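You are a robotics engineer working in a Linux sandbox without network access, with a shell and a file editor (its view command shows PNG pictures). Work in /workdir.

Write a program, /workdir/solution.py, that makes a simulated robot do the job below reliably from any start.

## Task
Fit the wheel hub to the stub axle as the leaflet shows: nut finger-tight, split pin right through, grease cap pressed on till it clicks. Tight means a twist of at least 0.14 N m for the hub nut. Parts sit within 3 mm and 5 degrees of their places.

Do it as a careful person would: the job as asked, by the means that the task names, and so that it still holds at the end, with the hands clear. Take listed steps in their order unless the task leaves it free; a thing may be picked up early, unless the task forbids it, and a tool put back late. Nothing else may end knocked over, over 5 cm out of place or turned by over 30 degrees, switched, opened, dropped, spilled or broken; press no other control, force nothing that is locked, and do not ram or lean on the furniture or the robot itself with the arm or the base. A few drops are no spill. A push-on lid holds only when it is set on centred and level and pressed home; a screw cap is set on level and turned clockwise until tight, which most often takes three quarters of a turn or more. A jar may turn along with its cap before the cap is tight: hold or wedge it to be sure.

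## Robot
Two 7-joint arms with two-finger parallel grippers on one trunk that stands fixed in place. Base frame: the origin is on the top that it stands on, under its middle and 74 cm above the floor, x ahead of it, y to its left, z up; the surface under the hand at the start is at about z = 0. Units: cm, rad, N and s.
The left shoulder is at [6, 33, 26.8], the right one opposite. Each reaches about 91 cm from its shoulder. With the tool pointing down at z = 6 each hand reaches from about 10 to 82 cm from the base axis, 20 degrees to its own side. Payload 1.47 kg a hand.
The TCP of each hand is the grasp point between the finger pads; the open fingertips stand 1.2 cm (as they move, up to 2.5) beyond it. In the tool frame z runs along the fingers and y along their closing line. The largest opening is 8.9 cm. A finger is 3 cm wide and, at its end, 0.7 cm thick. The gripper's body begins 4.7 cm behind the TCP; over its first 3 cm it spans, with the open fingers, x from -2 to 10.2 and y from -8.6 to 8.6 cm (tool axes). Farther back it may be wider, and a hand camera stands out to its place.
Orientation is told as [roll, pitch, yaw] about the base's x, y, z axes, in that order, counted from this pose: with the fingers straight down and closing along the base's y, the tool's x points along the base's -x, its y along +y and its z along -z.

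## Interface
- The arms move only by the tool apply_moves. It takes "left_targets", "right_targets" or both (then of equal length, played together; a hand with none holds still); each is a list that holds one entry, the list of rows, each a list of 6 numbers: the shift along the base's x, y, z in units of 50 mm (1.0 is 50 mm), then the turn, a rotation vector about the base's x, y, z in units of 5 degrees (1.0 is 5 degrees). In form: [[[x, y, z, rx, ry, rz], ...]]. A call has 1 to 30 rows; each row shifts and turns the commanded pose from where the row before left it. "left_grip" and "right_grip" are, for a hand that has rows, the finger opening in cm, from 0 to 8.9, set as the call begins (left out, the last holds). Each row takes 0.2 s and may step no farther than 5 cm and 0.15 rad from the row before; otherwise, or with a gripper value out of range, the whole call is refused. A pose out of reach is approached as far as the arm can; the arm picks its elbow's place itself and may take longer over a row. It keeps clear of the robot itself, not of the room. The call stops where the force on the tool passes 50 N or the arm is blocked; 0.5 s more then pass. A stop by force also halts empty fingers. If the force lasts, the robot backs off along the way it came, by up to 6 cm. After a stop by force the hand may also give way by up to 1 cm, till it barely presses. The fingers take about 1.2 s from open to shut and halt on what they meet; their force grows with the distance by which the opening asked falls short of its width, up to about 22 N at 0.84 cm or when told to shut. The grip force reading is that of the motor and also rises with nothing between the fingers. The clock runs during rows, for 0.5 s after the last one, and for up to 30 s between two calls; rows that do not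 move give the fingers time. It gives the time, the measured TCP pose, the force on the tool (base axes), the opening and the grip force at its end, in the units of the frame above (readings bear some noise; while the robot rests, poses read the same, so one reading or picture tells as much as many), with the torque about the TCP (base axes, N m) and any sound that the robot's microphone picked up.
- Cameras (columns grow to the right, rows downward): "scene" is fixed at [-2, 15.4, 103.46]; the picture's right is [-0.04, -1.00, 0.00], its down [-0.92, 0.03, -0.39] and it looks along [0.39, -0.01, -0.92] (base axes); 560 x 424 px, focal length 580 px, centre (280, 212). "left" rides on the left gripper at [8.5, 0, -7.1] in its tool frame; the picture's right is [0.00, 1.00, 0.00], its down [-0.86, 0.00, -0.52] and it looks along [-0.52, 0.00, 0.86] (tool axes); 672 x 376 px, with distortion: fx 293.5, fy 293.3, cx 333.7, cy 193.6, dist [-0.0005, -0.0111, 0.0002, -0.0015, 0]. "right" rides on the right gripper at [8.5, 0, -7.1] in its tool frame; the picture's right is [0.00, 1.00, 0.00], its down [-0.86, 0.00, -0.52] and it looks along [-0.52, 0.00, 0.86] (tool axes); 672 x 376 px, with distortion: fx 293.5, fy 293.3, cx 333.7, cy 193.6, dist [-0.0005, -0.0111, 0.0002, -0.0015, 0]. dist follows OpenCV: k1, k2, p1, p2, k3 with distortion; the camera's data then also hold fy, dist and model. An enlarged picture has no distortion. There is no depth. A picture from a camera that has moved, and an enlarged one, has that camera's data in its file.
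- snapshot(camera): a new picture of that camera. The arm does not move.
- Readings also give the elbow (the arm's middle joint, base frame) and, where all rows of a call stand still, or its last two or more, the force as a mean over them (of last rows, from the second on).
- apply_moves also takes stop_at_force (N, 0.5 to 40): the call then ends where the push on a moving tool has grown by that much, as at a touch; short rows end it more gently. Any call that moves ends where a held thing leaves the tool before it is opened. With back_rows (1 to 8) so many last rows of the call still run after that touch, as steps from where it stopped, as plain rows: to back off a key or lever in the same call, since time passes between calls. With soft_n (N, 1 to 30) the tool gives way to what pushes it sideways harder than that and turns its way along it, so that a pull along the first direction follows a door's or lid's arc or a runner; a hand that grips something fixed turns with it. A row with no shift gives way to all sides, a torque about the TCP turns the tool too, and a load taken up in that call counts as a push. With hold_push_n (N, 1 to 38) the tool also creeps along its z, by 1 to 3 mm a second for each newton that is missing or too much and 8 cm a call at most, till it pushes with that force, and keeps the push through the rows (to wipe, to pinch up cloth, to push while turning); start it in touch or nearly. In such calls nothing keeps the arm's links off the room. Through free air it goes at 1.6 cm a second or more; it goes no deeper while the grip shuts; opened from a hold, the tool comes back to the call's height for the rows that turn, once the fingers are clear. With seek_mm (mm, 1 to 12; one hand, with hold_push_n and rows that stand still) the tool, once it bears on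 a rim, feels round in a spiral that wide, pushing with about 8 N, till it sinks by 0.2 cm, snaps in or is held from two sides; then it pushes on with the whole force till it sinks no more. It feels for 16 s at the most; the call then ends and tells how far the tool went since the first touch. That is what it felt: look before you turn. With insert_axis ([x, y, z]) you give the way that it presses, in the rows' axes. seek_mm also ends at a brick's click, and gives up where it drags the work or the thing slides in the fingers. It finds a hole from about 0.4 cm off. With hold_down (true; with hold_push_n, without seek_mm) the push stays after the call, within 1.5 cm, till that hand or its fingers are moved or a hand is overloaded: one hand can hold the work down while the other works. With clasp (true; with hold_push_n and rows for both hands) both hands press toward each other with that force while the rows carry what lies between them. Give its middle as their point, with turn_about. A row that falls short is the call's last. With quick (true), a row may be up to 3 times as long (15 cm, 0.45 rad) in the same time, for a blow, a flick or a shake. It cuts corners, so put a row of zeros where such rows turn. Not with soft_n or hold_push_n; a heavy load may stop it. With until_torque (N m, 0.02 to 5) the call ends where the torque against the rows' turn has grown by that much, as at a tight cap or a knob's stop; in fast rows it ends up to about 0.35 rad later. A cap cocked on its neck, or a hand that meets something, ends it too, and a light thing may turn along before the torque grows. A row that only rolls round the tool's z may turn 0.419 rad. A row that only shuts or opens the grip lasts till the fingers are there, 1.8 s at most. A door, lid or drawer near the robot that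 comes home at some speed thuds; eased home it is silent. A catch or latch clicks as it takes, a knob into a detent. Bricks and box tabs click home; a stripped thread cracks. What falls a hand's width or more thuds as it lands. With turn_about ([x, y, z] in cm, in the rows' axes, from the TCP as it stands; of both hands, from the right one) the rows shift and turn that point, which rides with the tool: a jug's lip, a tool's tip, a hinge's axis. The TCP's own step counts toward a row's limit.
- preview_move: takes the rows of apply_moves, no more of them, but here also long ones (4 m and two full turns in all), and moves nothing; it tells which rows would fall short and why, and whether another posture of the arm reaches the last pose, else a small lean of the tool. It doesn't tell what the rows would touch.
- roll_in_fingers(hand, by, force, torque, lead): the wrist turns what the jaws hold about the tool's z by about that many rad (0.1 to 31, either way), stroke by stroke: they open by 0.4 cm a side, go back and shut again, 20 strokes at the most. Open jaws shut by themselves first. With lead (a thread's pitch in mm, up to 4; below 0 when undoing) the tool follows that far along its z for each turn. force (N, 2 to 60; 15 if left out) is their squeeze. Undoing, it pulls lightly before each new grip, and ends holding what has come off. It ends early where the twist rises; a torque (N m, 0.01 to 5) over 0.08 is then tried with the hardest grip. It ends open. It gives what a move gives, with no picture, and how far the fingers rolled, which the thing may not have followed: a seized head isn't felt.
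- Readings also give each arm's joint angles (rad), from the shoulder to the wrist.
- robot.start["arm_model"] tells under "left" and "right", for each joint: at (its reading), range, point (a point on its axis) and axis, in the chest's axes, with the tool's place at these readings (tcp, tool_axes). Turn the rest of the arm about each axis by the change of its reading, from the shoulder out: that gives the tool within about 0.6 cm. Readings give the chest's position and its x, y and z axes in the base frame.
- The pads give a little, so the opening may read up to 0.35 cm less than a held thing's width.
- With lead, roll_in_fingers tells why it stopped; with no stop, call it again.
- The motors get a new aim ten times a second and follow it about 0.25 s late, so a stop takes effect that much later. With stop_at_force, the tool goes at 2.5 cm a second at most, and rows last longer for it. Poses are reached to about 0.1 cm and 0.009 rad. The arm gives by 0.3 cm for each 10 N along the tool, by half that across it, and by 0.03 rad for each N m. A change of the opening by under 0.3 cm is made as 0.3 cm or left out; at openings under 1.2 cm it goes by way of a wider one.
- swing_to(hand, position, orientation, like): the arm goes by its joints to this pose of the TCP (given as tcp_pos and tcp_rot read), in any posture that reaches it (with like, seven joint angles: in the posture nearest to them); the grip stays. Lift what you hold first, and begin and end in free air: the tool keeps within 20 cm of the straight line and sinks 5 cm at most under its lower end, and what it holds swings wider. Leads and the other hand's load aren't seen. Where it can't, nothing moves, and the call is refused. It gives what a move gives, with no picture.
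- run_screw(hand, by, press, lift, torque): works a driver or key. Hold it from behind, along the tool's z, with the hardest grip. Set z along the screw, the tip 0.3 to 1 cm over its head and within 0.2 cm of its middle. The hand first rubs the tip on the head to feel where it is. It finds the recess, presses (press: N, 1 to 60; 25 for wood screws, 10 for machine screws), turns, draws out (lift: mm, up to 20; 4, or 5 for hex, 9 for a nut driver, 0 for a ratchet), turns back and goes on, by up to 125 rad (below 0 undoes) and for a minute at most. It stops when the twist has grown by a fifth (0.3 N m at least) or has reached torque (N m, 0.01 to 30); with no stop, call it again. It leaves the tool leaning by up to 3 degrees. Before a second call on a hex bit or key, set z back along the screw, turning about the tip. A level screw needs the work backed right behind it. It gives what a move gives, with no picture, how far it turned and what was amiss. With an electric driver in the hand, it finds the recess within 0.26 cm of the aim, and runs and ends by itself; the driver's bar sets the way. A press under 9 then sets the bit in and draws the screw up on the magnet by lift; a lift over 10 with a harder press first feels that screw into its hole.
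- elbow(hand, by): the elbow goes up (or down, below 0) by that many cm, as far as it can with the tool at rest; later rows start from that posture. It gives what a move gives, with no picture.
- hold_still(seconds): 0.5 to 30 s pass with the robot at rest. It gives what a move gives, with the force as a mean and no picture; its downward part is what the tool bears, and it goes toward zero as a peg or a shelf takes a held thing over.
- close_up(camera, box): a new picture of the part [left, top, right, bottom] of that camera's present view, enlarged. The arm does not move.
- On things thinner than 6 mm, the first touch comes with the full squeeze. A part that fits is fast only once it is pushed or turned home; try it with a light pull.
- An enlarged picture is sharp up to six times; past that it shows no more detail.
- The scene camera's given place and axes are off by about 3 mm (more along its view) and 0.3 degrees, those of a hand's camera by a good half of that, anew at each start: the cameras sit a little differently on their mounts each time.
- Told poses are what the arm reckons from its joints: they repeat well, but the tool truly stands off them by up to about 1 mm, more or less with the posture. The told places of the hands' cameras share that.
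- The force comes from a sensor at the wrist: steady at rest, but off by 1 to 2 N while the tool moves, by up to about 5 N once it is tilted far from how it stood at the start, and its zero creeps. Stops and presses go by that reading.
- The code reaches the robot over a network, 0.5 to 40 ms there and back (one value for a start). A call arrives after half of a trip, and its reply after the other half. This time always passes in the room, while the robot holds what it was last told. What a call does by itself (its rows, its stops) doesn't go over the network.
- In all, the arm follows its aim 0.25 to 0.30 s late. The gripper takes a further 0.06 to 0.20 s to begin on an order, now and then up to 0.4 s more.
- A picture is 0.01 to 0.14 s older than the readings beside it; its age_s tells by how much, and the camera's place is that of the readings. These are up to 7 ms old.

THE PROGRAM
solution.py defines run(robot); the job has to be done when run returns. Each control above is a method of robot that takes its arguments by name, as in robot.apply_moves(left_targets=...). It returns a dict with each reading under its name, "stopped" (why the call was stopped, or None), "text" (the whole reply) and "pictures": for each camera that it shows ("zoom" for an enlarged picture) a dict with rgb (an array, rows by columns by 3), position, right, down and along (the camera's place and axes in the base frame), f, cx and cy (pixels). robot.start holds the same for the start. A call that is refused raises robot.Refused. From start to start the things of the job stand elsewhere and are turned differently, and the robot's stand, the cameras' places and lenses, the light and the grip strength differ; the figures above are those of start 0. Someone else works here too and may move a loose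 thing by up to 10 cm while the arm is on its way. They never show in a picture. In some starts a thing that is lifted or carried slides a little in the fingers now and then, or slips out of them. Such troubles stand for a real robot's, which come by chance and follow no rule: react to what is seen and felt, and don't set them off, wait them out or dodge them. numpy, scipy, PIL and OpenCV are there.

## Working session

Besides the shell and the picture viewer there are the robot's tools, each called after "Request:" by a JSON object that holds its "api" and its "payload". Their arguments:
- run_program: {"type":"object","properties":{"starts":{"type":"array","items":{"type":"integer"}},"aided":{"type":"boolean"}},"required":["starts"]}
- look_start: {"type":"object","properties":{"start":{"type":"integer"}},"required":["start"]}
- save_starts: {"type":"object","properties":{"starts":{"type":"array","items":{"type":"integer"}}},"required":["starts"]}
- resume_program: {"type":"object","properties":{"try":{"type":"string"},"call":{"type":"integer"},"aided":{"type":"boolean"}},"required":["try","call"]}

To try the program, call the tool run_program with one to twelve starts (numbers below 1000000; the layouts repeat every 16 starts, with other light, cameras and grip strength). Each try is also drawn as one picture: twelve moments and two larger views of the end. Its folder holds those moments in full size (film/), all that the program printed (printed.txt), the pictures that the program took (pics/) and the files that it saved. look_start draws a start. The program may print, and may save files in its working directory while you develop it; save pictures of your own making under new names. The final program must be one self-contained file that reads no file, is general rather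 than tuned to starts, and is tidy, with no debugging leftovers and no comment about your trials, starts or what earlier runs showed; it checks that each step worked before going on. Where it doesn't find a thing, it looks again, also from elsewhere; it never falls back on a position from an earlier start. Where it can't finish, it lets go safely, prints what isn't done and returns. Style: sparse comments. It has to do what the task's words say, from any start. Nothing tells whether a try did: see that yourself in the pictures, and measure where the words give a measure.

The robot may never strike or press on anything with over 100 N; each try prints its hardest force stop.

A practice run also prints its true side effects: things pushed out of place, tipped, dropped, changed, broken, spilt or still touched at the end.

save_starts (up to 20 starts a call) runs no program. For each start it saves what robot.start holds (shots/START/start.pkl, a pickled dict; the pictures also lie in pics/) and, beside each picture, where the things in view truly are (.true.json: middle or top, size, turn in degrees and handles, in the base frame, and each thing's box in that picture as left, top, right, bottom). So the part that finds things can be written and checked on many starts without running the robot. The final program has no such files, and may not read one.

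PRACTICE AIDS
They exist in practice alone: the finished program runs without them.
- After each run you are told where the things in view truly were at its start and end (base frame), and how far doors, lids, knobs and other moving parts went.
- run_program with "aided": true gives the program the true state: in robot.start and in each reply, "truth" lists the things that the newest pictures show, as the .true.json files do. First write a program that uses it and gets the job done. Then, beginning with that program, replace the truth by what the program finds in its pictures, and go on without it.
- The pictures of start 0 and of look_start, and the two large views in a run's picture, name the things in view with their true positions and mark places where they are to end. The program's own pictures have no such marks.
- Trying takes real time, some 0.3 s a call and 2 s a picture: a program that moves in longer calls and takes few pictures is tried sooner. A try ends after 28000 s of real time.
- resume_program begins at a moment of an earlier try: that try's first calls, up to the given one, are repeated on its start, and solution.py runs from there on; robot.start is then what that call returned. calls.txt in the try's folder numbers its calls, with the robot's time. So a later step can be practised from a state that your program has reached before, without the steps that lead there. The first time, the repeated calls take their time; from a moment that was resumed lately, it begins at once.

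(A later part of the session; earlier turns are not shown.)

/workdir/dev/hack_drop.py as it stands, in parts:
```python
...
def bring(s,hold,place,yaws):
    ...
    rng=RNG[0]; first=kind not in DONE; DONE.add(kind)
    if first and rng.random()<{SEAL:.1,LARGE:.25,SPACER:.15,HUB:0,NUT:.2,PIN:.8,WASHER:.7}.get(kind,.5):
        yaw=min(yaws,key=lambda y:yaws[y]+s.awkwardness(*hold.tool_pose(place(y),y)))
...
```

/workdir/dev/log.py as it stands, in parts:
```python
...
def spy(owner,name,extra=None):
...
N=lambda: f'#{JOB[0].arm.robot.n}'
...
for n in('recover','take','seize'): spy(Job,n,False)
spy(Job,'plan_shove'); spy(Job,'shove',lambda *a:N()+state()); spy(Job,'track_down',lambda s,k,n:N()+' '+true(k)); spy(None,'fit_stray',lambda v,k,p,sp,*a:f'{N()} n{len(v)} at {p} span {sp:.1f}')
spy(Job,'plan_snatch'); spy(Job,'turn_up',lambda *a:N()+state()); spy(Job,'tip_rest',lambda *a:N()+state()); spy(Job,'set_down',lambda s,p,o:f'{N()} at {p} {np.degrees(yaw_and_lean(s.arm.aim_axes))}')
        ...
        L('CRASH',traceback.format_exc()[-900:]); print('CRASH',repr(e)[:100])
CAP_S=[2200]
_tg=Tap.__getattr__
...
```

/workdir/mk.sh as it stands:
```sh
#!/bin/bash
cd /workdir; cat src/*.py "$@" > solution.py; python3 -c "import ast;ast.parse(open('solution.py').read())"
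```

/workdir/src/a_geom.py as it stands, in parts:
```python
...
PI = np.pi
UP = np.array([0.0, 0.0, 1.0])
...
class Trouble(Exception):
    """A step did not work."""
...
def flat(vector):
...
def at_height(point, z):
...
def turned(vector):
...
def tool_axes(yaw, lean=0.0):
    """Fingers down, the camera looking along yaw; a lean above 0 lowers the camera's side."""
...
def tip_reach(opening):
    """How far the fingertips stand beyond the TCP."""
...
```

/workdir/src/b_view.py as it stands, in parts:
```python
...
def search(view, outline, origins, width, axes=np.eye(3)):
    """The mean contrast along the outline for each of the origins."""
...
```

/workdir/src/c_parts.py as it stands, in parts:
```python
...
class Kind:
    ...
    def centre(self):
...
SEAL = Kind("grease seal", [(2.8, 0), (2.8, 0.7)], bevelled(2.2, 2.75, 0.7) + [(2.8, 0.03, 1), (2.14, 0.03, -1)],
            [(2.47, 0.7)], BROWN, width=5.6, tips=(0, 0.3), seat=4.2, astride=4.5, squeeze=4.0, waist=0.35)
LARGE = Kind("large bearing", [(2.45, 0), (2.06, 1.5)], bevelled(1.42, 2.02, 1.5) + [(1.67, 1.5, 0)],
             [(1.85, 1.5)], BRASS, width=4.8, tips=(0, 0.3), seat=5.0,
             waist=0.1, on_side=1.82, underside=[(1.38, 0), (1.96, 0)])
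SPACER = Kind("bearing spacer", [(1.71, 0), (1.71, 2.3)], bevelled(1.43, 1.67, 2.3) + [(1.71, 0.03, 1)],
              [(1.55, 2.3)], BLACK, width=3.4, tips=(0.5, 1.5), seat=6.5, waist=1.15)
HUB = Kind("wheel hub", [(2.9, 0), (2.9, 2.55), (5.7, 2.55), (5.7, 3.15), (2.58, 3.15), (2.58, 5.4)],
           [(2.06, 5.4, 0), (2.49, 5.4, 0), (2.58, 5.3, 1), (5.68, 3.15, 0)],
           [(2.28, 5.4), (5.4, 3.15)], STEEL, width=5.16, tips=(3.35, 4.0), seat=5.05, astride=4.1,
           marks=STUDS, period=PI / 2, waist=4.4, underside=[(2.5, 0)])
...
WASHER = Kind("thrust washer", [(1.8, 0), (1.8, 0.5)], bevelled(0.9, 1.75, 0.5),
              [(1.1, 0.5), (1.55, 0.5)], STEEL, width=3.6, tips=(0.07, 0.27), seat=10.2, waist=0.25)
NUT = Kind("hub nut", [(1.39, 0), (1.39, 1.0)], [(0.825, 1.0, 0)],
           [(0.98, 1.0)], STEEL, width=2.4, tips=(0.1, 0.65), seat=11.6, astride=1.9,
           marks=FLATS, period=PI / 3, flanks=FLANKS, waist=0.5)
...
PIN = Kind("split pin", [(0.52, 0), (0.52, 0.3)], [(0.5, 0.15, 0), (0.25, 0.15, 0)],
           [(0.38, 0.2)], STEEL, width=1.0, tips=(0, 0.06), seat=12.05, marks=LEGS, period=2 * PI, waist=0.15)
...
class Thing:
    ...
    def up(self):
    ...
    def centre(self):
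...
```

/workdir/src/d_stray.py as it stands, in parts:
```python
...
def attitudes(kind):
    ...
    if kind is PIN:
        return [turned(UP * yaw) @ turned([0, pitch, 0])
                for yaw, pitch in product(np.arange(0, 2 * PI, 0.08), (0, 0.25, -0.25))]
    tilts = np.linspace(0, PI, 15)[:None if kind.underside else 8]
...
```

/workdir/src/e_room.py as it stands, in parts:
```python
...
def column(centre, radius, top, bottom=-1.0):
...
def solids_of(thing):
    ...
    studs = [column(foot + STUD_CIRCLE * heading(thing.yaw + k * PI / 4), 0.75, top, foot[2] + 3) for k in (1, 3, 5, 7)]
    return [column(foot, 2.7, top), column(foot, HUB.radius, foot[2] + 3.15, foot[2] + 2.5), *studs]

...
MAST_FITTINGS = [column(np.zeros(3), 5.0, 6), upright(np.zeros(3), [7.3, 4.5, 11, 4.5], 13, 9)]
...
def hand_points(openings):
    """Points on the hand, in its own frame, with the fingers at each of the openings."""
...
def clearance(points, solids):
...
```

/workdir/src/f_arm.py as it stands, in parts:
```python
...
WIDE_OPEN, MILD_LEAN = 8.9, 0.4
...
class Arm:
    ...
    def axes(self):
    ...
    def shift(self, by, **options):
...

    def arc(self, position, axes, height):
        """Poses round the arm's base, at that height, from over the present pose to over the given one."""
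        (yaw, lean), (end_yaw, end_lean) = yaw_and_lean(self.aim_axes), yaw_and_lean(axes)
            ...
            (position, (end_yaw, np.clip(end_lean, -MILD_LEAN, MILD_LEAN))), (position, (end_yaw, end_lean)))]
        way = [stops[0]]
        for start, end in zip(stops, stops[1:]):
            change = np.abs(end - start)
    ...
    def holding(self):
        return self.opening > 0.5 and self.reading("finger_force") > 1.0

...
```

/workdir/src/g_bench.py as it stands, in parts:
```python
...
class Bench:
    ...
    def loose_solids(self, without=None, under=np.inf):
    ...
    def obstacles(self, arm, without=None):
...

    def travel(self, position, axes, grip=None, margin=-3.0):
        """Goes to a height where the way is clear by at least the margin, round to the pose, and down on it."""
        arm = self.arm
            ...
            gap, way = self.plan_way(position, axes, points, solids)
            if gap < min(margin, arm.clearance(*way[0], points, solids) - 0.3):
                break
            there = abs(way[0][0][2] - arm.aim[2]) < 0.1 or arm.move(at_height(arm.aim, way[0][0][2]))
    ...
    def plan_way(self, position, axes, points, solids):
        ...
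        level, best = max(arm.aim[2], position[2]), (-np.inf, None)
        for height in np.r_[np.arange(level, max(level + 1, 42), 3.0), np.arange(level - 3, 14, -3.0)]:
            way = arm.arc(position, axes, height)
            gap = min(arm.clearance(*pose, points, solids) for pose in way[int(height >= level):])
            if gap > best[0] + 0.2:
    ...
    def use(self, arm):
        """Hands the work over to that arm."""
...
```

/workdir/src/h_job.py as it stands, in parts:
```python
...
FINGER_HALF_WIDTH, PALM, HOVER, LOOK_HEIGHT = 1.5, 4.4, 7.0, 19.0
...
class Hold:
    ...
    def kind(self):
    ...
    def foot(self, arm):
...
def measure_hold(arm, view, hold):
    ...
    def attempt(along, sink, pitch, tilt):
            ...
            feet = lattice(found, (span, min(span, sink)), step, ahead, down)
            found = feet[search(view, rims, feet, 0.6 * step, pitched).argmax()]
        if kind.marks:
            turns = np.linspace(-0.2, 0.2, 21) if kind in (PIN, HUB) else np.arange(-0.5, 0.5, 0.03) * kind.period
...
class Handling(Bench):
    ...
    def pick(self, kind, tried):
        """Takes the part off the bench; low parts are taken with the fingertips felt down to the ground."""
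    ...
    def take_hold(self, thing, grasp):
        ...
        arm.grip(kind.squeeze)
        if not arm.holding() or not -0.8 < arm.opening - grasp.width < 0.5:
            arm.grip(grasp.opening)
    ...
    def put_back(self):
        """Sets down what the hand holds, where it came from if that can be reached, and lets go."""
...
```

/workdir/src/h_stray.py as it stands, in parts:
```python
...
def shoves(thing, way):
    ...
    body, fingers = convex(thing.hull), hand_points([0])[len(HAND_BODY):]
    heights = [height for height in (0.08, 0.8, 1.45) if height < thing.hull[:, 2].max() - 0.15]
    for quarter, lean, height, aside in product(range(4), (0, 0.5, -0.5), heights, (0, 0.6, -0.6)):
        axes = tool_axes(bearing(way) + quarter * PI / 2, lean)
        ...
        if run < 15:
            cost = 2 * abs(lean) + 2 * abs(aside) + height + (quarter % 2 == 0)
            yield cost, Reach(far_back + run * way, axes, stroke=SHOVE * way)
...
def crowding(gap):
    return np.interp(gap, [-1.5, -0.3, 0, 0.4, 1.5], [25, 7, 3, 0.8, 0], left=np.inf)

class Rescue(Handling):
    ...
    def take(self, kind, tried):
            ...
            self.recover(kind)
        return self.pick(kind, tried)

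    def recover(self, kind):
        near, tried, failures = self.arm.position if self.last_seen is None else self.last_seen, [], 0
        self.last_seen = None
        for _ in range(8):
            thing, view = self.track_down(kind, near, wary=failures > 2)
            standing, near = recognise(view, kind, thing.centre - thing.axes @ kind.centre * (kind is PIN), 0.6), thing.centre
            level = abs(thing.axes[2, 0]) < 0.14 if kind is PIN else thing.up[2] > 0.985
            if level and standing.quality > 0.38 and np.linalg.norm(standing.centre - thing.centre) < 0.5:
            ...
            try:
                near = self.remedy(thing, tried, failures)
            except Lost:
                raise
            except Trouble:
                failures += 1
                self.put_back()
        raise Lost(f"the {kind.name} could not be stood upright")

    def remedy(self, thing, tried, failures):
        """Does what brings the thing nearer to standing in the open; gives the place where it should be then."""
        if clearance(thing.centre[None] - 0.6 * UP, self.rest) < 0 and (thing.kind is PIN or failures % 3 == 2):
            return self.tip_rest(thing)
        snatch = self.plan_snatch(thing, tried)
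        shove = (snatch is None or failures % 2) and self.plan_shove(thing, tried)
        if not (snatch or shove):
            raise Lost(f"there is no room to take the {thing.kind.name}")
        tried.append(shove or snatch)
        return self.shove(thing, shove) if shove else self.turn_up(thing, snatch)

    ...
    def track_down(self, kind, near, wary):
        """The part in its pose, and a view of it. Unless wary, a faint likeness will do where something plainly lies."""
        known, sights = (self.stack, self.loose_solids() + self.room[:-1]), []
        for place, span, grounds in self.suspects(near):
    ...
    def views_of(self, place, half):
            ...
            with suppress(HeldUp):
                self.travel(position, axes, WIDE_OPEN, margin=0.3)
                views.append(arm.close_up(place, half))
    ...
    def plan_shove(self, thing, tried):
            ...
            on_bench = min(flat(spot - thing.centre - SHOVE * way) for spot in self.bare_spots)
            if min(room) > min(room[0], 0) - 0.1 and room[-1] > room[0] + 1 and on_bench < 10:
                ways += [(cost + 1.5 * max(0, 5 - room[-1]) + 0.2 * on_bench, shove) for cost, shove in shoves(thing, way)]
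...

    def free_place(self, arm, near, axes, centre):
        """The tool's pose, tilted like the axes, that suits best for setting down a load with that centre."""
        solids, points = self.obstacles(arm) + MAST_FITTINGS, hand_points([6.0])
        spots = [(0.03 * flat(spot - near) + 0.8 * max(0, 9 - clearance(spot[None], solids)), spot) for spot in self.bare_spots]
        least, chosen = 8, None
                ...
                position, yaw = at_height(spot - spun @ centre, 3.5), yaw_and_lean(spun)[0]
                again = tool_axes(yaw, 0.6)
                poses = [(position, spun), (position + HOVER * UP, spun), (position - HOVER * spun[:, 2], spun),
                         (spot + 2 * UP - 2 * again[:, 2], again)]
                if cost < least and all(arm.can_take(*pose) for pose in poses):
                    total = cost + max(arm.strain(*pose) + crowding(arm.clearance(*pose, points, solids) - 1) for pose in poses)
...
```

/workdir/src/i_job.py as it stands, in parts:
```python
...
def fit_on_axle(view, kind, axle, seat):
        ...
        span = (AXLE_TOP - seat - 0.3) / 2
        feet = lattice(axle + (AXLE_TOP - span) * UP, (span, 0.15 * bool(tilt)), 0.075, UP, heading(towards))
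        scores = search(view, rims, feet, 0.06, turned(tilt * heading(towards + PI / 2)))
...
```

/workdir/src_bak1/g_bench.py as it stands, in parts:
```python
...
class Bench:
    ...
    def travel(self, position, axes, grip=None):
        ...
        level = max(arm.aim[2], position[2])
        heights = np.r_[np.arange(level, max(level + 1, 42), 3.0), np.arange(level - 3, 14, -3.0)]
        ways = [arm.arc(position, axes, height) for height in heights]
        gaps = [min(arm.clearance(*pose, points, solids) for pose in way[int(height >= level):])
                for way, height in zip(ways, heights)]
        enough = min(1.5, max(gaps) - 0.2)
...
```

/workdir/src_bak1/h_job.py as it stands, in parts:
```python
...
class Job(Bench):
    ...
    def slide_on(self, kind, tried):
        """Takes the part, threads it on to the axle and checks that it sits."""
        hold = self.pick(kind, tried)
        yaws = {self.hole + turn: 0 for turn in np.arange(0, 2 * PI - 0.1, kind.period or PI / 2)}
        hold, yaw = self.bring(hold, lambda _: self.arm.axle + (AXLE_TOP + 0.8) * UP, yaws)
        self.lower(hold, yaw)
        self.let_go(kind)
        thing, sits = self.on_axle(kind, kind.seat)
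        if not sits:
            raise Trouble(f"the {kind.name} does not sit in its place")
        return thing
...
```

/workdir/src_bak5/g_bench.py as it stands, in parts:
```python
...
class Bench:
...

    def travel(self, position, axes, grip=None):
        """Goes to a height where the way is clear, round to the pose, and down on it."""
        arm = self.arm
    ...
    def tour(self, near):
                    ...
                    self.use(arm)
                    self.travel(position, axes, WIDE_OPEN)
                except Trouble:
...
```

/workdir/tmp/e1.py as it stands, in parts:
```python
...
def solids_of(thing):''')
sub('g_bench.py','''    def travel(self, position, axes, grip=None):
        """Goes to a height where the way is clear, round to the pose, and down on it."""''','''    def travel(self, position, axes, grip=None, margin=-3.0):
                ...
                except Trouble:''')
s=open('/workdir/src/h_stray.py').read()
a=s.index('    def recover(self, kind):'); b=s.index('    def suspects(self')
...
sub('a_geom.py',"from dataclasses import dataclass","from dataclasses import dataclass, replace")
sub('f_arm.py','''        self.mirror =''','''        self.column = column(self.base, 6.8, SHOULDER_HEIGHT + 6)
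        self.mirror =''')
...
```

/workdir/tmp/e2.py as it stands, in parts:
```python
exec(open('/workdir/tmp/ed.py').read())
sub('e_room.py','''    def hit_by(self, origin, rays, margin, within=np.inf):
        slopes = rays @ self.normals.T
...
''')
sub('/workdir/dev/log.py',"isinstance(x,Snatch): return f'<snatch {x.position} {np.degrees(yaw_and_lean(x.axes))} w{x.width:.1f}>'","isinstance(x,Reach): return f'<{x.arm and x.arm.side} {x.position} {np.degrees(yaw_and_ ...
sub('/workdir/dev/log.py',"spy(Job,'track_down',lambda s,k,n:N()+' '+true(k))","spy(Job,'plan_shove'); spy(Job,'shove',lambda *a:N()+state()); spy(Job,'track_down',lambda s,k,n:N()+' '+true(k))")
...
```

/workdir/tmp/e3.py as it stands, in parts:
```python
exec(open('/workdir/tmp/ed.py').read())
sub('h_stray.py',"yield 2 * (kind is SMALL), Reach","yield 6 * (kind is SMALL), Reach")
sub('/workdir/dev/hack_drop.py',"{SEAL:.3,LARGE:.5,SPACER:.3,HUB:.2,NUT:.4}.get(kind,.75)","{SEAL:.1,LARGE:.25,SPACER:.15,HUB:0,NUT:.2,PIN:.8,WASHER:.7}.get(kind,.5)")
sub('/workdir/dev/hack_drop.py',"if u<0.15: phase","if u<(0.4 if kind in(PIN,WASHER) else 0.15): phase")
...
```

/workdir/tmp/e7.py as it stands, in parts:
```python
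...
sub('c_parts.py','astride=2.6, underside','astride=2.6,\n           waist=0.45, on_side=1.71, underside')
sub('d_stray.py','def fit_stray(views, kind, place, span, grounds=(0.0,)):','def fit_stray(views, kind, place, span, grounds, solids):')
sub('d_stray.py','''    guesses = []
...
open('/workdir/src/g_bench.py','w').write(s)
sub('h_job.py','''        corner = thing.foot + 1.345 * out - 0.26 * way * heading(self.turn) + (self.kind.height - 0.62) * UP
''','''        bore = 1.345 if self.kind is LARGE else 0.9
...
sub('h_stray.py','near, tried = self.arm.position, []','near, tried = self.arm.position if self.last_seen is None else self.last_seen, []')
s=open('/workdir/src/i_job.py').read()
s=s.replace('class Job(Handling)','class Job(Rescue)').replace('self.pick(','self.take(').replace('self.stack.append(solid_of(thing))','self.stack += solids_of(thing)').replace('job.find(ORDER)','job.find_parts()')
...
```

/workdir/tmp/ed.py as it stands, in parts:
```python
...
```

```bash
cd /workdir && cat > tmp/e4.py <<'E'
exec(open('/workdir/tmp/ed.py').read())
# ways
sub('f_arm.py','''    def arc(self, position, axes, height):
        """Poses round the arm's base, at that height, from over the present pose to over the given one."""''','''    def arc(self, position, axes, height, radius):
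        """Poses round the arm's base, at that height and within the radius, from over the present pose to over the given one."""''')
sub('f_arm.py','''        way = [stops[0]]
''','''        stops[2:2] = [np.minimum(stop, [np.inf, radius, np.inf, np.inf, np.inf]) for stop in stops[1:3]]
        way = [stops[0]]
''')
sub('g_bench.py','''    def travel(self, position, axes, grip=None, margin=-3.0):
        """Goes to a height where the way is clear by at least the margin, round to the pose, and down on it."""''','''    def travel(self, position, axes, grip=None):
        """Goes to a height where the way is clear, round to the pose, and down on it."""''')
sub('g_bench.py','''            if gap < min(margin, arm.clearance(*way[0], points, solids) - 0.3):
''','''            if gap + 0.3 < min(0.6, *(arm.clearance(*pose, points, solids) for pose in (way[0], (position, axes)))):
''')
sub('g_bench.py','''        for height in np.r_[np.arange(level, max(level + 1, 42), 3.0), np.arange(level - 3, 14, -3.0)]:
            way = arm.arc(position, axes, height)
''','''        heights = np.r_[np.arange(level, max(level + 1, 42), 3.0), np.arange(level - 3, 14, -3.0)]
        for radius, height in product((np.inf, 45, 28), heights):
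            way = arm.arc(position, axes, height, radius)
''')
sub('g_bench.py',"self.travel(position, axes, WIDE_OPEN, margin=0.3)","self.travel(position, axes, WIDE_OPEN)")
sub('h_stray.py',"self.travel(position, axes, WIDE_OPEN, margin=0.3)","self.travel(position, axes, WIDE_OPEN)")
sub('e_room.py',"column(foot, HUB.radius, foot[2] + 3.15, foot[2] + 2.5)","column(foot, HUB.radius, foot[2] + 3.15, min(foot[2] + 2.5, 4.3))")
sub('h_stray.py',"[-1.5, -0.3, 0, 0.4, 1.5], [25, 7, 3, 0.8, 0]","[-0.7, -0.3, 0, 0.4, 1.5], [25, 10, 3, 0.8, 0]")
# pin on edge, shoves
sub('d_stray.py','''        return [turned(UP * yaw) @ turned([0, pitch, 0])
                for yaw, pitch in product(np.arange(0, 2 * PI, 0.08), (0, 0.25, -0.25))]''','''        return [turned(UP * yaw) @ turned([0, pitch, 0]) @ turned([roll, 0, 0])
                for yaw, (pitch, roll) in product(np.arange(0, 2 * PI, 0.08), ((0, 0), (0.25, 0), (-0.25, 0), (0.11, PI / 2)))]''')
sub('h_stray.py',"(0.08, 0.8, 1.45) if","(0.08, 0.55, 1.45) if")
sub('h_stray.py',"cost = 2 * abs(lean) + 2 * abs(aside) + height + (quarter % 2 == 0)","cost = 2 * abs(lean) + 2 * abs(aside) + 2 * abs(height - 0.55) + (quarter % 2 == 0) + endwise")
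sub('h_stray.py','''    for quarter, lean, height, aside in''','''    endwise = 3 * abs(way @ thing.axes[:, 0]) * (thing.kind is PIN)
    for quarter, lean, height, aside in''')
sub('h_stray.py',"room[-1] > room[0] + 1 and","room[-1] > min(room[0] + 1, 3) and")
sub('h_stray.py','''        near, tried, failures = self.arm.position if self.last_seen is None else self.last_seen, [], 0
        self.last_seen = None
        for _ in range(8):
            thing, view = self.track_down(kind, near, wary=failures > 2)
''','''        near, self.last_seen = self.arm.position if self.last_seen is None else self.last_seen, None
        tried, before, in_vain = [], None, 0
        for _ in range(8):
            thing, view = self.track_down(kind, near, wary=in_vain > 2)
''')
sub('h_stray.py','''            try:
                near = self.remedy(thing, tried, failures)
            except Lost:
                raise
            except Trouble:
                failures += 1
                self.put_back()
''','''            in_vain += before is not None and abs(flat(thing.up) - flat(before.up)) < 0.2
            before = thing
            remedy = self.remedy(thing, tried, in_vain)
            try:
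                near = remedy()
            except Trouble:
                self.put_back()
''')
sub('h_stray.py','''    def remedy(self, thing, tried, failures):
        """Does what brings the thing nearer to standing in the open; gives the place where it should be then."""
        if clearance(thing.centre[None] - 0.6 * UP, self.rest) < 0 and (thing.kind is PIN or failures % 3 == 2):
            return self.tip_rest(thing)
        snatch = self.plan_snatch(thing, tried)
        shove = (snatch is None or failures % 2) and self.plan_shove(thing, tried)
''','''    def remedy(self, thing, tried, in_vain):
        """A step that brings the thing nearer to standing in the open, and gives the place where it should be then."""
        if clearance(thing.centre[None] - 0.6 * UP, self.rest) < 0 and in_vain % 3 == 2 * (thing.kind is not PIN):
            return partial(self.tip_rest, thing)
        snatch = self.plan_snatch(thing, tried)
        shove = (snatch is None or in_vain % 2) and self.plan_shove(thing, tried)
''')
sub('h_stray.py',"        return self.shove(thing, shove) if shove else self.turn_up(thing, snatch)","        return partial(self.shove if shove else self.turn_up, thing, tried[-1])")
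sub('h_stray.py','''level = abs(thing.axes[2, 0]) < 0.14 if kind is PIN else thing.up[2] > 0.985''','''level = abs(thing.axes[2, 0]) < 0.14 and flat(thing.up) < 0.6 if kind is PIN else thing.up[2] > 0.985''')
sub('h_stray.py',"self.loose_solids() + self.room[:-1]), []","self.loose_solids() + self.room[:-1] + [arm.column for arm in self.arms]), []")
# hold plausibility
sub('h_job.py','''            found = feet[search(view, rims, feet, 0.6 * step, pitched).argmax()]
''','''            tops = (feet + kind.height * pitched[:, 2] - arm.position) @ arm.axes
            on_pads = (abs(tops[:, 0]) < FINGER_HALF_WIDTH + 0.3 + 0.3 * kind.height) & (tops[:, 2] < tip_reach(arm.opening) + 0.1)
            found = feet[np.where(on_pads, search(view, rims, feet, 0.6 * step, pitched), -1).argmax()]
''')
# seal
sub('i_job.py',"(span, 0.15 * bool(tilt)), 0.075","(span, (0.75 if kind is SEAL else 0.15) * bool(tilt)), 0.075")
sub('h_stray.py','''        return self.pick(kind, tried)
''','''        hold = self.pick(kind, tried)
        if kind is SEAL and hold.grasp.lean and not self.seal_moved:
            # round the axle the rubber springs back, which a slanted grip does not hold
            self.seal_moved = True
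            self.last_seen = self.carry_to_open(self.arm.position, [self.arm.aim_axes], hold.grasp.width, hold.grasp.opening)
            return self.take(kind, tried)
        return hold
''')
E
python3 tmp/e4.py; grep -n "def turn_up" -A18 src/h_stray.py; grep -n "def search" -A22 src/b_view.py
```

```text
253:    def turn_up(self, thing, snatch):
254-        """Carries the thing to a free place and sets it down as nearly upright as the wrist allows."""
255-        arm, load = snatch.arm, (thing.hull - snatch.position) @ snatch.axes
256-        places = (self.free_place(arm, thing.centre, axes, load.mean(0)) for _, axes in ways_down(thing, snatch))
257-        position, axes = next(filter(None, places), (snatch.position, snatch.axes))
258-        position[2] = -(np.vstack([load, hand_points([snatch.width])]) @ axes[2]).min()
259-        self.use(arm)
260-        self.seize(snatch, thing.kind.squeeze)
261-        self.load = load
262-        if not arm.shift(-HOVER * snatch.axes[:, 2], step=1.0, stop_at_force=10):
263-            raise Trouble(f"the {thing.kind.name} could not be lifted")
264-        self.travel(position + HOVER * UP, axes)
265-        self.set_down(position, snatch.opening)
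266-        return position + axes @ load.mean(0)
267-
268-    def tip_rest(self, thing):
269-        """Takes the parts rest by two of its ribs, lets the thing slide off on to the bench, and sets the rest back."""
270-        arm, points = self.arm, hand_points([RIB_PAIR_WIDTH + 1.6])
271-        solids = self.room + self.stack + self.loose_solids(under=RIB_TOP / 2)
154:def search(view, outline, origins, width, axes=np.eye(3)):
155-    """The mean contrast along the outline for each of the origins."""
156-    origins = np.asarray(origins, float)
157-    normals = outline.placed(view, origins.mean(0), axes)[1]
158-    pixels = view.project(origins[:, None] + outline.points @ axes.T)
159-    return contrast(view, pixels, normals, max(0.8, width * view.scale(origins.mean(0)))).mean(1)
160-
161-
162-def best_pose(views, outline, origins, yaws, width):
163-    """The score, origin and yaw at which the outline lies best on edges."""
164-    scores = np.array([sum(search(view, outline, origins, width, turned(UP * yaw)) for view in views) for yaw in yaws])
165-    row, column = np.unravel_index(scores.argmax(), scores.shape)
166-    return scores.max() / len(views), origins[column], yaws[row]
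167-
168-
169-def lattice(centre, span, step, first=(1, 0, 0), second=(0, 1, 0)):
170-    a, b = np.meshgrid(*(np.arange(-s, s + step / 2, step) for s in np.broadcast_to(span, 2)))
171-    return centre + np.outer(a, first) + np.outer(b, second)
172-
173-
174-def edges_near(view, pixels, normals, reach):
175-    """For each point the edge nearest to it along its normal, and that edge's weight."""
176-    offsets = np.arange(-np.ceil(2 * reach) - 1.5, np.ceil(2 * reach) + 1.75, 0.5)
```

```bash
cd /workdir && cat > tmp/e5.py <<'E'
exec(open('/workdir/tmp/ed.py').read())
s=open('/workdir/src/h_stray.py').read()
a=s.index('    def turn_up(self'); b=s.index('    def tip_rest(self')
s=s[:a]+'''    def carry_to_open(self, attitudes):
        """Sets the load down at a free place, with the tool tilted like the first of the attitudes that there is room for."""
        centre, (*origin, opening) = self.load.mean(0), self.way_back
        position, axes = next(filter(None, (self.free_place(axes, centre) for axes in attitudes)), origin)
        position = at_height(position, -(np.vstack([self.load, hand_points([self.arm.opening])]) @ axes[2]).min())
        self.travel(position + HOVER * UP, axes)
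        self.set_down(position, opening)
        return position + axes @ centre

    def turn_up(self, thing, snatch):
        """Takes the thing to a free place and sets it down as nearly upright as the wrist allows."""
        self.use(snatch.arm)
        self.seize(snatch, thing.kind.squeeze)
        self.load = (thing.hull - snatch.position) @ snatch.axes
        if not (self.arm.holding() and self.arm.shift(-HOVER * snatch.axes[:, 2], step=1.0, stop_at_force=10)):
            raise Trouble(f"the {thing.kind.name} could not be lifted")
        return self.carry_to_open(axes for _, axes in ways_down(thing, snatch))

'''+s[b:]
open('/workdir/src/h_stray.py','w').write(s)
sub('h_stray.py','''        if kind is SEAL and hold.grasp.lean and not self.seal_moved:
            # round the axle the rubber springs back, which a slanted grip does not hold
            self.seal_moved = True
            self.last_seen = self.carry_to_open(self.arm.position, [self.arm.aim_axes], hold.grasp.width, hold.grasp.opening)
''','''        if kind is SEAL and hold.grasp.lean and sum(grasp.lean != 0 for grasp in tried) < 3:
            # once round the axle the rubber springs back, and a slanted grip would lose it
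            self.last_seen = self.carry_to_open([self.arm.aim_axes])
''')
sub('h_stray.py','''    def free_place(self, arm, near, axes, centre):''','''    def free_place(self, axes, centre):''')
sub('h_stray.py','''        solids, points = self.obstacles(arm) + MAST_FITTINGS, hand_points([6.0])
        spots = [(0.03 * flat(spot - near) +''','''        arm, points = self.arm, hand_points([6.0])
        solids = self.obstacles(arm) + MAST_FITTINGS + [arm.column]
        spots = [(0.03 * flat(spot - arm.aim) +''')
sub('h_stray.py','''                again = tool_axes(yaw, 0.6)
                poses = [(position, spun), (position + HOVER * UP, spun), (position - HOVER * spun[:, 2], spun),
                         (spot + 2 * UP - 2 * again[:, 2], again)]
''','''                poses = [(position, spun), (position + HOVER * UP, spun), (position - HOVER * spun[:, 2], spun)]
                poses += [(spot + 2 * UP - 2 * again[:, 2], again) for again in (tool_axes(yaw), tool_axes(yaw, 0.6))]
''')
sub('/workdir/dev/log.py',"spy(Job,'plan_shove');","spy(Job,'carry_to_open',lambda *a:N()); spy(Job,'plan_shove');")
E
python3 tmp/e5.py; ./mk.sh && python3 tmp/t4.py | grep -E "REST|none|gap-"; grep -n "def put_back" -A18 src/h_job.py | head -5
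```

```text
68.0 pin t15 z1.1 room-0.6 REST | same lean-0.6 w1.0 gap-0.0 z1.29 d0.3 3s | same lean0.0 w0.0 gap0.2 z1.45 d1.8 3s
69.4 nut t67 z2.9 room-0.6 | same lean0.6 w2.8 gap-0.1 z1.32 d2.2 3s | none 14s
69.7 washer t28 z1.0 room-0.4 REST | same lean0.0 w3.6 gap0.3 z0.34 d1.0 2s | same lean0.0 w0.0 gap0.1 z1.45 d2.9 3s
69.11 ring t90 z3.7 room-0.8 | same lean0.3 w5.9 gap-0.2 z2.33 d1.4 1s | none 13s
70.12 ring t41 z8.0 room0.0 | same lean0.0 w5.9 gap0.4 z7.28 d1.0 1s | none 0s
71.0 pin t20 z0.9 room-1.0 REST | same lean0.6 w1.0 gap-0.2 z1.07 d0.3 4s | same lean0.0 w0.0 gap-0.3 z0.55 d3.1 4s
71.1 washer t1 z10.6 room-0.2 | same lean0.0 w3.6 gap0.8 z10.19 d1.0 5s | none 0s
71.3 lock t159 z0.8 room-1.5 | same lean0.3 w3.3 gap0.1 z0.08 d1.7 4s | same lean0.5 w0.0 gap-0.4 z1.45 d2.8 23s
72.1 large t104 z2.1 room-0.5 | none 4s | same lean0.5 w0.0 gap0.4 z1.45 d3.0 9s
72.3 seal t22 z1.4 room0.3 | same lean0.0 w5.6 gap0.7 z0.65 d1.0 1s | none 0s
73.5 ring t53 z6.4 room-0.2 | same lean0.0 w5.9 gap1.4 z5.67 d1.0 0s | none 9s
74.0 pin t16 z0.6 room-1.0 REST | same lean-0.6 w1.0 gap-0.6 z0.73 d0.3 2s | same lean0.5 w0.0 gap-0.4 z0.55 d2.9 8s
259:    def put_back(self):
260-        """Sets down what the hand holds, where it came from if that can be reached, and lets go."""
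261-        arm = self.arm
262-        with suppress(Dropped):
263-            arm.play([np.zeros(6)] * 6)
```

```bash
cd /workdir && cat > tmp/e6.py <<'E'
exec(open('/workdir/tmp/ed.py').read())
sub('f_arm.py',"return self.opening > 0.5 and","return self.opening > 0.12 and")
sub('h_job.py',"not -0.8 < arm.opening - grasp.width < 0.5","not -min(0.8, grasp.width / 2) < arm.opening - grasp.width < 0.5")
sub('/workdir/dev/hack_drop.py',"{SEAL:.1,LARGE:.25,SPACER:.15,HUB:0,NUT:.2,PIN:.8,WASHER:.7}.get(kind,.5)","{SEAL:0,LARGE:.1,SPACER:.05,HUB:0,NUT:.1,PIN:.6,WASHER:.5}.get(kind,.3)")
sub('/workdir/dev/log.py',"CAP_S=[2200]","CAP_S=[1800]")
E
python3 tmp/e6.py; ./mk.sh dev/log.py dev/hack_drop.py
```

```text
(no output)
```

Request:
{"api": "run_program", "payload": {"starts": [68,74,91,92,93,94,95,96,97,99], "aided": true}}

```text
start 68: the program ran to its end; ended at 785 s after 502 calls; force stops 0; side effects: none; picture: runs/052_start68/film.png
truly, at the start (base frame, cm): brown grease seal middle [21.5, -21.1, 0.4], turned -90.0 degrees; large taper bearing middle [18.7, -1.3, 0.8], turned -144.0 degrees; black bearing spacer middle [17.5, -10.9, 1.1], turned -33.0 degrees; wheel hub middle [33.2, -4.7, 2.7], turned 96.0 degrees; small taper bearing middle [14.2, 13.0, 0.7], turned 156.0 degrees; thrust washer middle [58.4, -31.8, 1.5], turned -52.0 degrees; slotted nut lock middle [42.3, -43.3, 0.9], turned 137.0 degrees; split pin middle [62.2, -36.7, 1.5], turned -52.0 degrees; orange centring ring middle [74.3, -28.6, 0.5], turned 37.0 degrees; hub nut middle [42.0, -36.3, 0.5], turned -85.0 degrees; grease cap middle [33.7, -28.4, 1.9], turned -53.0 degrees; leaflet middle [58.0, 4.6, 13.3], turned -50.0 degrees
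truly, at the end (base frame, cm): brown grease seal middle [36.7, -15.5, 4.6], turned 106.0 degrees; large taper bearing middle [36.8, -15.6, 5.8], turned 141.0 degrees; black bearing spacer middle [36.8, -15.6, 7.6], turned -67.0 degrees; wheel hub middle [36.7, -15.6, 7.8], turned 43.0 degrees; small taper bearing middle [36.8, -15.6, 9.5], turned 146.0 degrees; thrust washer middle [36.7, -15.6, 10.4], turned 52.0 degrees; slotted nut lock middle [36.7, -15.6, 11.9], turned 136.0 degrees; orange centring ring middle [36.7, -15.6, 8.6], turned 73.0 degrees; hub nut middle [36.8, -15.6, 11.2], turned -15.0 degrees; grease cap middle [36.7, -15.6, 11.6], turned -31.0 degrees
TROUBLE 431.6 hack thrust washer
TROUBLE 654.1 the nut lock does not sit in its place

start 74: the program ran to its end; ended at 1474 s after 633 calls; force stops 0; side effects: none; picture: runs/052_start74/film.png
truly, at the start (base frame, cm): brown grease seal middle [9.9, 9.3, 0.4], turned 87.0 degrees; large taper bearing middle [19.2, -23.9, 0.8], turned -95.0 degrees; black bearing spacer middle [16.3, -13.0, 1.1], turned -49.0 degrees; wheel hub middle [21.5, 1.5, 2.7], turned 74.0 degrees; small taper bearing middle [21.1, 19.9, 0.7], turned -66.0 degrees; thrust washer middle [53.2, -28.7, 1.5], turned -75.0 degrees; slotted nut lock middle [23.4, -34.4, 0.9], turned 36.0 degrees; split pin middle [54.7, -34.7, 1.5], turned -75.0 degrees; orange centring ring middle [48.6, -48.4, 0.5], turned 129.0 degrees; hub nut middle [34.9, -21.6, 0.5], turned 110.0 degrees; grease cap middle [44.9, -19.7, 1.9], turned 90.0 degrees; leaflet middle [52.8, 0.4, 13.3], turned -43.0 degrees; ribbed parts rest middle [54.0, -31.9, 0.7], turned -75.0 degrees
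truly, at the end (base frame, cm): brown grease seal middle [29.7, -15.5, 4.6], turned 53.0 degrees; large taper bearing middle [29.7, -15.6, 5.8], turned -164.0 degrees; black bearing spacer middle [29.7, -15.6, 7.6], turned -125.0 degrees; wheel hub middle [29.7, -15.6, 7.8], turned 43.0 degrees; small taper bearing middle [12.0, -20.0, 0.7], turned 1.0 degrees; thrust washer middle [53.2, -28.7, 1.5], turned -75.0 degrees; slotted nut lock middle [23.4, -34.4, 0.9], turned 36.0 degrees; split pin middle [54.7, -34.7, 1.5], turned -75.0 degrees; orange centring ring middle [48.6, -48.4, 0.5], turned 129.0 degrees; hub nut middle [34.9, -21.6, 0.5], turned 110.0 degrees; grease cap middle [44.9, -19.7, 1.9], turned 90.0 degrees
TROUBLE 249.2 hack small bearing
TROUBLE 899.5 the small bearing could not be stood upright
TROUBLE 1292.5 a part slipped out of the fingers
TROUBLE 1392.6 the small bearing could not be lifted
TROUBLE 1395.3 a part slipped out of the fingers
TROUBLE 1457.3 the small bearing could not be stood upright
Stopped: the small bearing could not be stood upright. Not fitted: small bearing, thrust washer, hub nut, nut lock, split pin, centring ring, grease cap.

start 91: the program ran to its end; ended at 1801 s after 769 calls; force stops 0; side effects: none; picture: runs/052_start91/film.png
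truly, at the start (base frame, cm): brown grease seal middle [38.0, -34.2, 0.4], turned -36.0 degrees; large taper bearing middle [31.3, 14.5, 0.8], turned 39.0 degrees; wheel hub middle [32.1, -4.1, 2.7], turned -68.0 degrees; small taper bearing middle [16.5, 18.8, 0.7], turned 46.0 degrees; thrust washer middle [54.5, -36.6, 1.5], turned -25.0 degrees; slotted nut lock middle [49.2, -9.7, 0.9], turned -99.0 degrees; split pin middle [60.1, -39.2, 1.5], turned -25.0 degrees; orange centring ring middle [42.1, -49.8, 0.5], turned -176.0 degrees; hub nut middle [29.4, -31.0, 0.5], turned -9.0 degrees; grease cap middle [45.4, -29.3, 1.9], turned 14.0 degrees; ribbed parts rest middle [57.5, -38.0, 0.7], turned -25.0 degrees; leaflet middle [61.9, 1.9, 13.3], turned -42.0 degrees
truly, at the end (base frame, cm): brown grease seal middle [36.8, -15.6, 4.6], turned -8.0 degrees; large taper bearing middle [36.7, -15.6, 5.8], turned 5.0 degrees; black bearing spacer middle [36.7, -15.6, 7.6], turned 14.0 degrees; wheel hub middle [36.7, -15.6, 7.8], turned -44.0 degrees; small taper bearing middle [25.9, 16.0, 0.7], turned -38.0 degrees; thrust washer middle [54.5, -36.6, 1.5], turned -25.0 degrees; slotted nut lock middle [49.2, -9.7, 0.9], turned -99.0 degrees; split pin middle [60.1, -39.2, 1.5], turned -25.0 degrees; orange centring ring middle [42.1, -49.8, 0.5], turned -176.0 degrees; hub nut middle [29.4, -31.0, 0.5], turned -9.0 degrees; grease cap middle [45.4, -29.3, 1.9], turned 14.0 degrees; leaflet middle [61.9, 1.9, 13.3], turned -42.0 degrees
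TROUBLE 168.3 the fingers missed the bearing spacer
TROUBLE 291.3 hack small bearing
CRASH RuntimeError('time cap')

start 92: the program ran to its end; ended at 848 s after 510 calls; force stops 0; side effects: none; picture: runs/052_start92/film.png
truly, at the start (base frame, cm): brown grease seal middle [14.7, -6.4, 0.4], turned -11.0 degrees; large taper bearing middle [42.5, 7.7, 0.8], turned -37.0 degrees; black bearing spacer middle [19.4, -17.9, 1.1], turned -1.0 degrees; wheel hub middle [40.9, -11.0, 2.7], turned -163.0 degrees; small taper bearing middle [6.8, -20.9, 0.7], turned 69.0 degrees; thrust washer middle [42.6, -48.3, 1.5], turned -98.0 degrees; slotted nut lock middle [29.6, -57.7, 0.9], turned -114.0 degrees; split pin middle [41.8, -54.4, 1.5], turned -98.0 degrees; orange centring ring middle [21.1, -28.2, 0.5], turned -53.0 degrees; hub nut middle [31.1, -37.7, 0.5], turned 123.0 degrees; grease cap middle [42.0, -37.8, 1.9], turned 174.0 degrees; ribbed parts rest middle [42.2, -51.5, 0.7], turned -98.0 degrees; leaflet middle [63.1, -29.9, 13.3], turned -81.0 degrees
truly, at the end (base frame, cm): brown grease seal middle [35.0, -27.0, 4.6], turned -67.0 degrees; large taper bearing middle [35.0, -27.0, 5.8], turned -54.0 degrees; black bearing spacer middle [35.0, -27.0, 7.6], turned -36.0 degrees; wheel hub middle [35.0, -27.0, 7.8], turned 92.0 degrees; thrust washer middle [35.0, -27.0, 10.4], turned 7.0 degrees; slotted nut lock middle [35.1, -27.0, 11.9], turned -30.0 degrees; split pin middle [35.1, -26.8, 12.2], turned -90.0 degrees; orange centring ring middle [34.9, -27.0, 8.6], turned -101.0 degrees; hub nut middle [35.0, -27.0, 11.2], turned 0.0 degrees; grease cap middle [35.0, -27.0, 11.6], turned -85.0 degrees
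TROUBLE 275.1 hack thrust washer
TROUBLE 313.3 the hand could not get at the thrust washer
TROUBLE 388.7 hack hub nut

start 93: the program ran to its end; ended at 754 s after 481 calls; force stops 0; side effects: none; picture: runs/052_start93/film.png
truly, at the start (base frame, cm): brown grease seal middle [14.7, -14.1, 0.4], turned -85.0 degrees; large taper bearing middle [23.7, -24.7, 0.8], turned 64.0 degrees; black bearing spacer middle [17.2, 12.5, 1.1], turned -51.0 degrees; wheel hub middle [23.0, 2.7, 2.7], turned 59.0 degrees; small taper bearing middle [8.2, 4.2, 0.7], turned 36.0 degrees; thrust washer middle [46.6, -32.1, 1.5], turned -72.0 degrees; slotted nut lock middle [29.4, -19.8, 0.9], turned 3.0 degrees; split pin middle [48.5, -38.0, 1.5], turned -72.0 degrees; orange centring ring middle [62.2, -28.0, 0.5], turned 29.0 degrees; hub nut middle [35.1, -22.6, 0.5], turned -109.0 degrees; grease cap middle [44.9, -12.7, 1.9], turned 86.0 degrees; ribbed parts rest middle [47.6, -35.3, 0.7], turned -72.0 degrees; leaflet middle [56.9, 4.1, 13.3], turned -55.0 degrees
truly, at the end (base frame, cm): brown grease seal middle [29.7, -8.5, 4.6], turned -68.0 degrees; large taper bearing middle [29.7, -8.5, 5.8], turned 32.0 degrees; black bearing spacer middle [29.7, -8.5, 7.6], turned 13.0 degrees; wheel hub middle [29.7, -8.5, 7.8], turned 47.0 degrees; thrust washer middle [29.7, -8.5, 10.4], turned -124.0 degrees; slotted nut lock middle [29.7, -8.4, 11.9], turned -165.0 degrees; split pin middle [29.6, -8.4, 12.2], turned -44.0 degrees; orange centring ring middle [29.7, -8.5, 8.6], turned 63.0 degrees; hub nut middle [29.7, -8.5, 11.2], turned -15.0 degrees; grease cap middle [29.7, -8.5, 11.6], turned 57.0 degrees
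TROUBLE 170.2 the fingers missed the grease seal
TROUBLE 375.0 hack thrust washer
TROUBLE 688.0 hack grease cap

start 94: the program ran to its end; ended at 1509 s after 898 calls; force stops 0; side effects: none; picture: runs/052_start94/film.png
truly, at the start (base frame, cm): brown grease seal middle [21.5, 26.3, 0.4], turned -40.0 degrees; large taper bearing middle [67.8, 35.9, 0.8], turned 151.0 degrees; black bearing spacer middle [45.2, 34.3, 1.1], turned -121.0 degrees; wheel hub middle [53.0, 27.4, 2.7], turned 133.0 degrees; small taper bearing middle [25.9, 46.2, 0.7], turned 32.0 degrees; thrust washer middle [20.2, 12.2, 1.5], turned -139.0 degrees; slotted nut lock middle [39.4, 14.4, 0.9], turned -54.0 degrees; hub nut middle [10.4, 12.7, 0.5], turned 129.0 degrees; grease cap middle [32.8, 8.3, 1.9], turned -87.0 degrees; leaflet middle [55.0, 3.2, 13.3], turned -133.0 degrees; ribbed parts rest middle [17.7, 10.0, 0.7], turned -139.0 degrees
truly, at the end (base frame, cm): wheel hub middle [33.9, 19.9, 7.8], turned 47.0 degrees; orange centring ring middle [33.9, 19.9, 8.6], turned -28.0 degrees; grease cap middle [33.9, 19.9, 11.6], turned -52.0 degrees
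TROUBLE 386.0 the large bearing does not sit in its place
TROUBLE 699.5 hack split pin
TROUBLE 748.8 the split pin could not be lifted
TROUBLE 751.4 a part slipped out of the fingers
TROUBLE 795.6 the hand could not get at the split pin
TROUBLE 883.3 the hand could not get at the split pin
TROUBLE 909.0 the right arm was held up on its way
TROUBLE 1024.2 the centring ring does not sit in its place
TROUBLE 1044.8 the right arm was held up on its way
TROUBLE 1201.7 the right arm was held up on its way
TROUBLE 1201.7 the right arm was held up on its way
TROUBLE 1383.5 the centring ring was not found

start 95: the program ran to its end; ended at 1276 s after 681 calls; force stops 0; side effects: none; picture: runs/052_start95/film.png
truly, at the start (base frame, cm): brown grease seal middle [23.4, -19.8, 0.4], turned 163.0 degrees; large taper bearing middle [31.5, -1.8, 0.8], turned 69.0 degrees; black bearing spacer middle [3.4, 13.4, 1.1], turned -46.0 degrees; wheel hub middle [20.8, 4.6, 2.7], turned -60.0 degrees; small taper bearing middle [32.3, -24.9, 0.7], turned -74.0 degrees; thrust washer middle [53.9, -25.0, 1.5], turned -59.0 degrees; slotted nut lock middle [43.5, -31.4, 0.9], turned 25.0 degrees; split pin middle [57.1, -30.3, 1.5], turned -59.0 degrees; orange centring ring middle [68.6, -36.8, 0.5], turned -178.0 degrees; hub nut middle [42.4, -24.8, 0.5], turned 58.0 degrees; grease cap middle [46.3, -14.5, 1.9], turned 61.0 degrees; leaflet middle [51.9, 4.3, 13.3], turned -51.0 degrees
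truly, at the end (base frame, cm): brown grease seal middle [33.2, -12.0, 4.6], turned 113.0 degrees; large taper bearing middle [33.2, -12.1, 5.8], turned 148.0 degrees; wheel hub middle [33.2, -12.1, 7.8], turned -137.0 degrees; small taper bearing middle [33.2, -12.0, 9.5], turned 100.0 degrees; thrust washer middle [33.2, -12.1, 10.4], turned 138.0 degrees; slotted nut lock middle [33.2, -12.0, 11.9], turned 76.0 degrees; orange centring ring middle [33.2, -12.0, 8.6], turned -129.0 degrees; hub nut middle [33.2, -12.0, 11.2], turned 165.0 degrees; grease cap middle [33.2, -12.1, 11.6], turned 131.0 degrees
TROUBLE 103.5 a part slipped out of the fingers
TROUBLE 205.0 a part slipped out of the fingers
TROUBLE 566.0 hack thrust washer
TROUBLE 798.3 hack split pin

start 96: the program ran to its end; ended at 1803 s after 932 calls; force stops 0; side effects: wh washer on the floor; picture: runs/052_start96/film.png
truly, at the start (base frame, cm): brown grease seal middle [30.3, 34.1, 0.4], turned -131.0 degrees; large taper bearing middle [57.2, 23.4, 0.8], turned 108.0 degrees; black bearing spacer middle [37.2, 23.3, 1.1], turned 34.0 degrees; wheel hub middle [47.9, 13.7, 2.7], turned 133.0 degrees; small taper bearing middle [46.4, 41.8, 0.7], turned -117.0 degrees; thrust washer middle [30.2, -6.7, 1.5], turned -117.0 degrees; slotted nut lock middle [18.1, 12.1, 0.9], turned 91.0 degrees; split pin middle [27.4, -12.2, 1.5], turned -117.0 degrees; orange centring ring middle [12.4, 19.0, 0.5], turned -136.0 degrees; hub nut middle [12.6, 6.0, 0.5], turned -91.0 degrees; grease cap middle [26.4, 5.5, 1.9], turned -73.0 degrees; leaflet middle [60.0, -0.7, 13.3], turned -140.0 degrees; ribbed parts rest middle [28.7, -9.6, 0.7], turned -117.0 degrees
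truly, at the end (base frame, cm): brown grease seal middle [33.9, 12.7, 4.6], turned -166.0 degrees; wheel hub middle [34.0, 12.7, 7.8], turned 48.0 degrees; small taper bearing middle [33.9, 12.7, 9.5], turned -172.0 degrees; slotted nut lock middle [18.1, 12.1, 0.9], turned 91.0 degrees; split pin middle [30.7, -12.6, 0.2], turned -179.0 degrees; orange centring ring middle [12.4, 19.0, 0.5], turned -136.0 degrees; hub nut middle [12.6, 6.0, 0.5], turned -91.0 degrees; grease cap middle [26.4, 5.5, 1.9], turned -73.0 degrees
TROUBLE 259.9 hack thrust washer
TROUBLE 311.7 a part slipped out of the fingers
TROUBLE 513.9 the left arm was held up on its way
TROUBLE 620.6 the right arm was held up on its way
TROUBLE 751.2 the right arm was held up on its way
TROUBLE 751.2 the right arm was held up on its way
TROUBLE 751.2 the right arm was held up on its way
TROUBLE 768.6 the right arm was held up on its way
TROUBLE 768.6 there is no room to take the thrust washer
TROUBLE 1093.6 the right arm was held up on its way
TROUBLE 1093.6 the right arm was held up on its way
TROUBLE 1093.6 the right arm was held up on its way
TROUBLE 1107.0 the right arm was held up on its way
TROUBLE 1336.3 the thrust washer could not be lifted
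TROUBLE 1610.4 the right arm was held up on its way
TROUBLE 1610.4 the right arm was held up on its way
TROUBLE 1610.4 the right arm was held up on its way
TROUBLE 1635.3 the right arm was held up on its way
CRASH RuntimeError('time cap')

start 97: the program ran to its end; ended at 854 s after 537 calls; force stops 0; side effects: none; picture: runs/052_start97/film.png
truly, at the start (base frame, cm): brown grease seal middle [10.9, -18.9, 0.4], turned 91.0 degrees; large taper bearing middle [25.4, 5.6, 0.8], turned 139.0 degrees; black bearing spacer middle [26.6, -24.0, 1.1], turned -148.0 degrees; wheel hub middle [28.7, -8.5, 2.7], turned -29.0 degrees; small taper bearing middle [19.6, -29.3, 0.7], turned 65.0 degrees; thrust washer middle [55.1, -36.1, 1.5], turned -13.0 degrees; slotted nut lock middle [45.3, -50.9, 0.9], turned 125.0 degrees; split pin middle [61.2, -37.5, 1.5], turned -13.0 degrees; orange centring ring middle [39.3, -38.3, 0.5], turned -68.0 degrees; hub nut middle [35.3, -49.0, 0.5], turned 42.0 degrees; grease cap middle [42.5, -13.0, 1.9], turned -44.0 degrees; leaflet middle [56.7, -4.3, 13.3], turned -43.0 degrees; ribbed parts rest middle [58.3, -36.8, 0.7], turned -13.0 degrees
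truly, at the end (base frame, cm): brown grease seal middle [33.2, -19.1, 4.6], turned 19.0 degrees; large taper bearing middle [33.2, -19.1, 5.8], turned 75.0 degrees; black bearing spacer middle [33.2, -19.1, 7.6], turned 18.0 degrees; wheel hub middle [33.2, -19.1, 7.8], turned 47.0 degrees; small taper bearing middle [33.2, -19.1, 9.5], turned 121.0 degrees; thrust washer middle [33.3, -19.1, 10.4], turned 36.0 degrees; slotted nut lock middle [33.2, -19.1, 11.9], turned -166.0 degrees; orange centring ring middle [33.2, -19.1, 8.6], turned 31.0 degrees; hub nut middle [33.2, -19.1, 11.2], turned 105.0 degrees; grease cap middle [33.2, -19.1, 11.6], turned 11.0 degrees
TROUBLE 88.5 a part slipped out of the fingers
TROUBLE 134.1 a part slipped out of the fingers
TROUBLE 597.2 the fingers missed the centring ring
TROUBLE 641.8 hack centring ring

start 99: the program ran to its end; ended at 997 s after 611 calls; force stops 0; side effects: none; picture: runs/052_start99/film.png
truly, at the start (base frame, cm): brown grease seal middle [14.5, 24.8, 0.4], turned -71.0 degrees; large taper bearing middle [37.4, 47.8, 0.8], turned 4.0 degrees; black bearing spacer middle [30.0, 44.7, 1.1], turned 105.0 degrees; wheel hub middle [29.5, 33.2, 2.7], turned -29.0 degrees; small taper bearing middle [19.7, 61.1, 0.7], turned -19.0 degrees; thrust washer middle [22.0, 3.4, 1.5], turned -118.0 degrees; slotted nut lock middle [11.5, -4.0, 0.9], turned -28.0 degrees; orange centring ring middle [25.1, -12.9, 0.5], turned 69.0 degrees; hub nut middle [4.7, 17.2, 0.5], turned -38.0 degrees; grease cap middle [20.3, 13.5, 1.9], turned -40.0 degrees; leaflet middle [52.9, 17.7, 13.3], turned -100.0 degrees; ribbed parts rest middle [20.4, 0.5, 0.7], turned -118.0 degrees
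truly, at the end (base frame, cm): wheel hub middle [25.0, 22.9, 7.8], turned -92.0 degrees; small taper bearing middle [25.0, 23.0, 9.5], turned -41.0 degrees; thrust washer middle [25.0, 23.0, 10.4], turned -24.0 degrees; slotted nut lock middle [25.1, 22.9, 11.9], turned 30.0 degrees; split pin middle [25.1, 23.1, 12.2], turned -90.0 degrees; orange centring ring middle [25.0, 23.0, 8.6], turned 95.0 degrees; grease cap middle [25.0, 22.9, 11.6], turned 50.0 degrees
TROUBLE 302.3 a part slipped out of the fingers
TROUBLE 378.8 hack bearing spacer
TROUBLE 491.1 a part slipped out of the fingers
TROUBLE 788.7 the split pin is not in the hand as it should be
TROUBLE 896.5 hack centring ring
```

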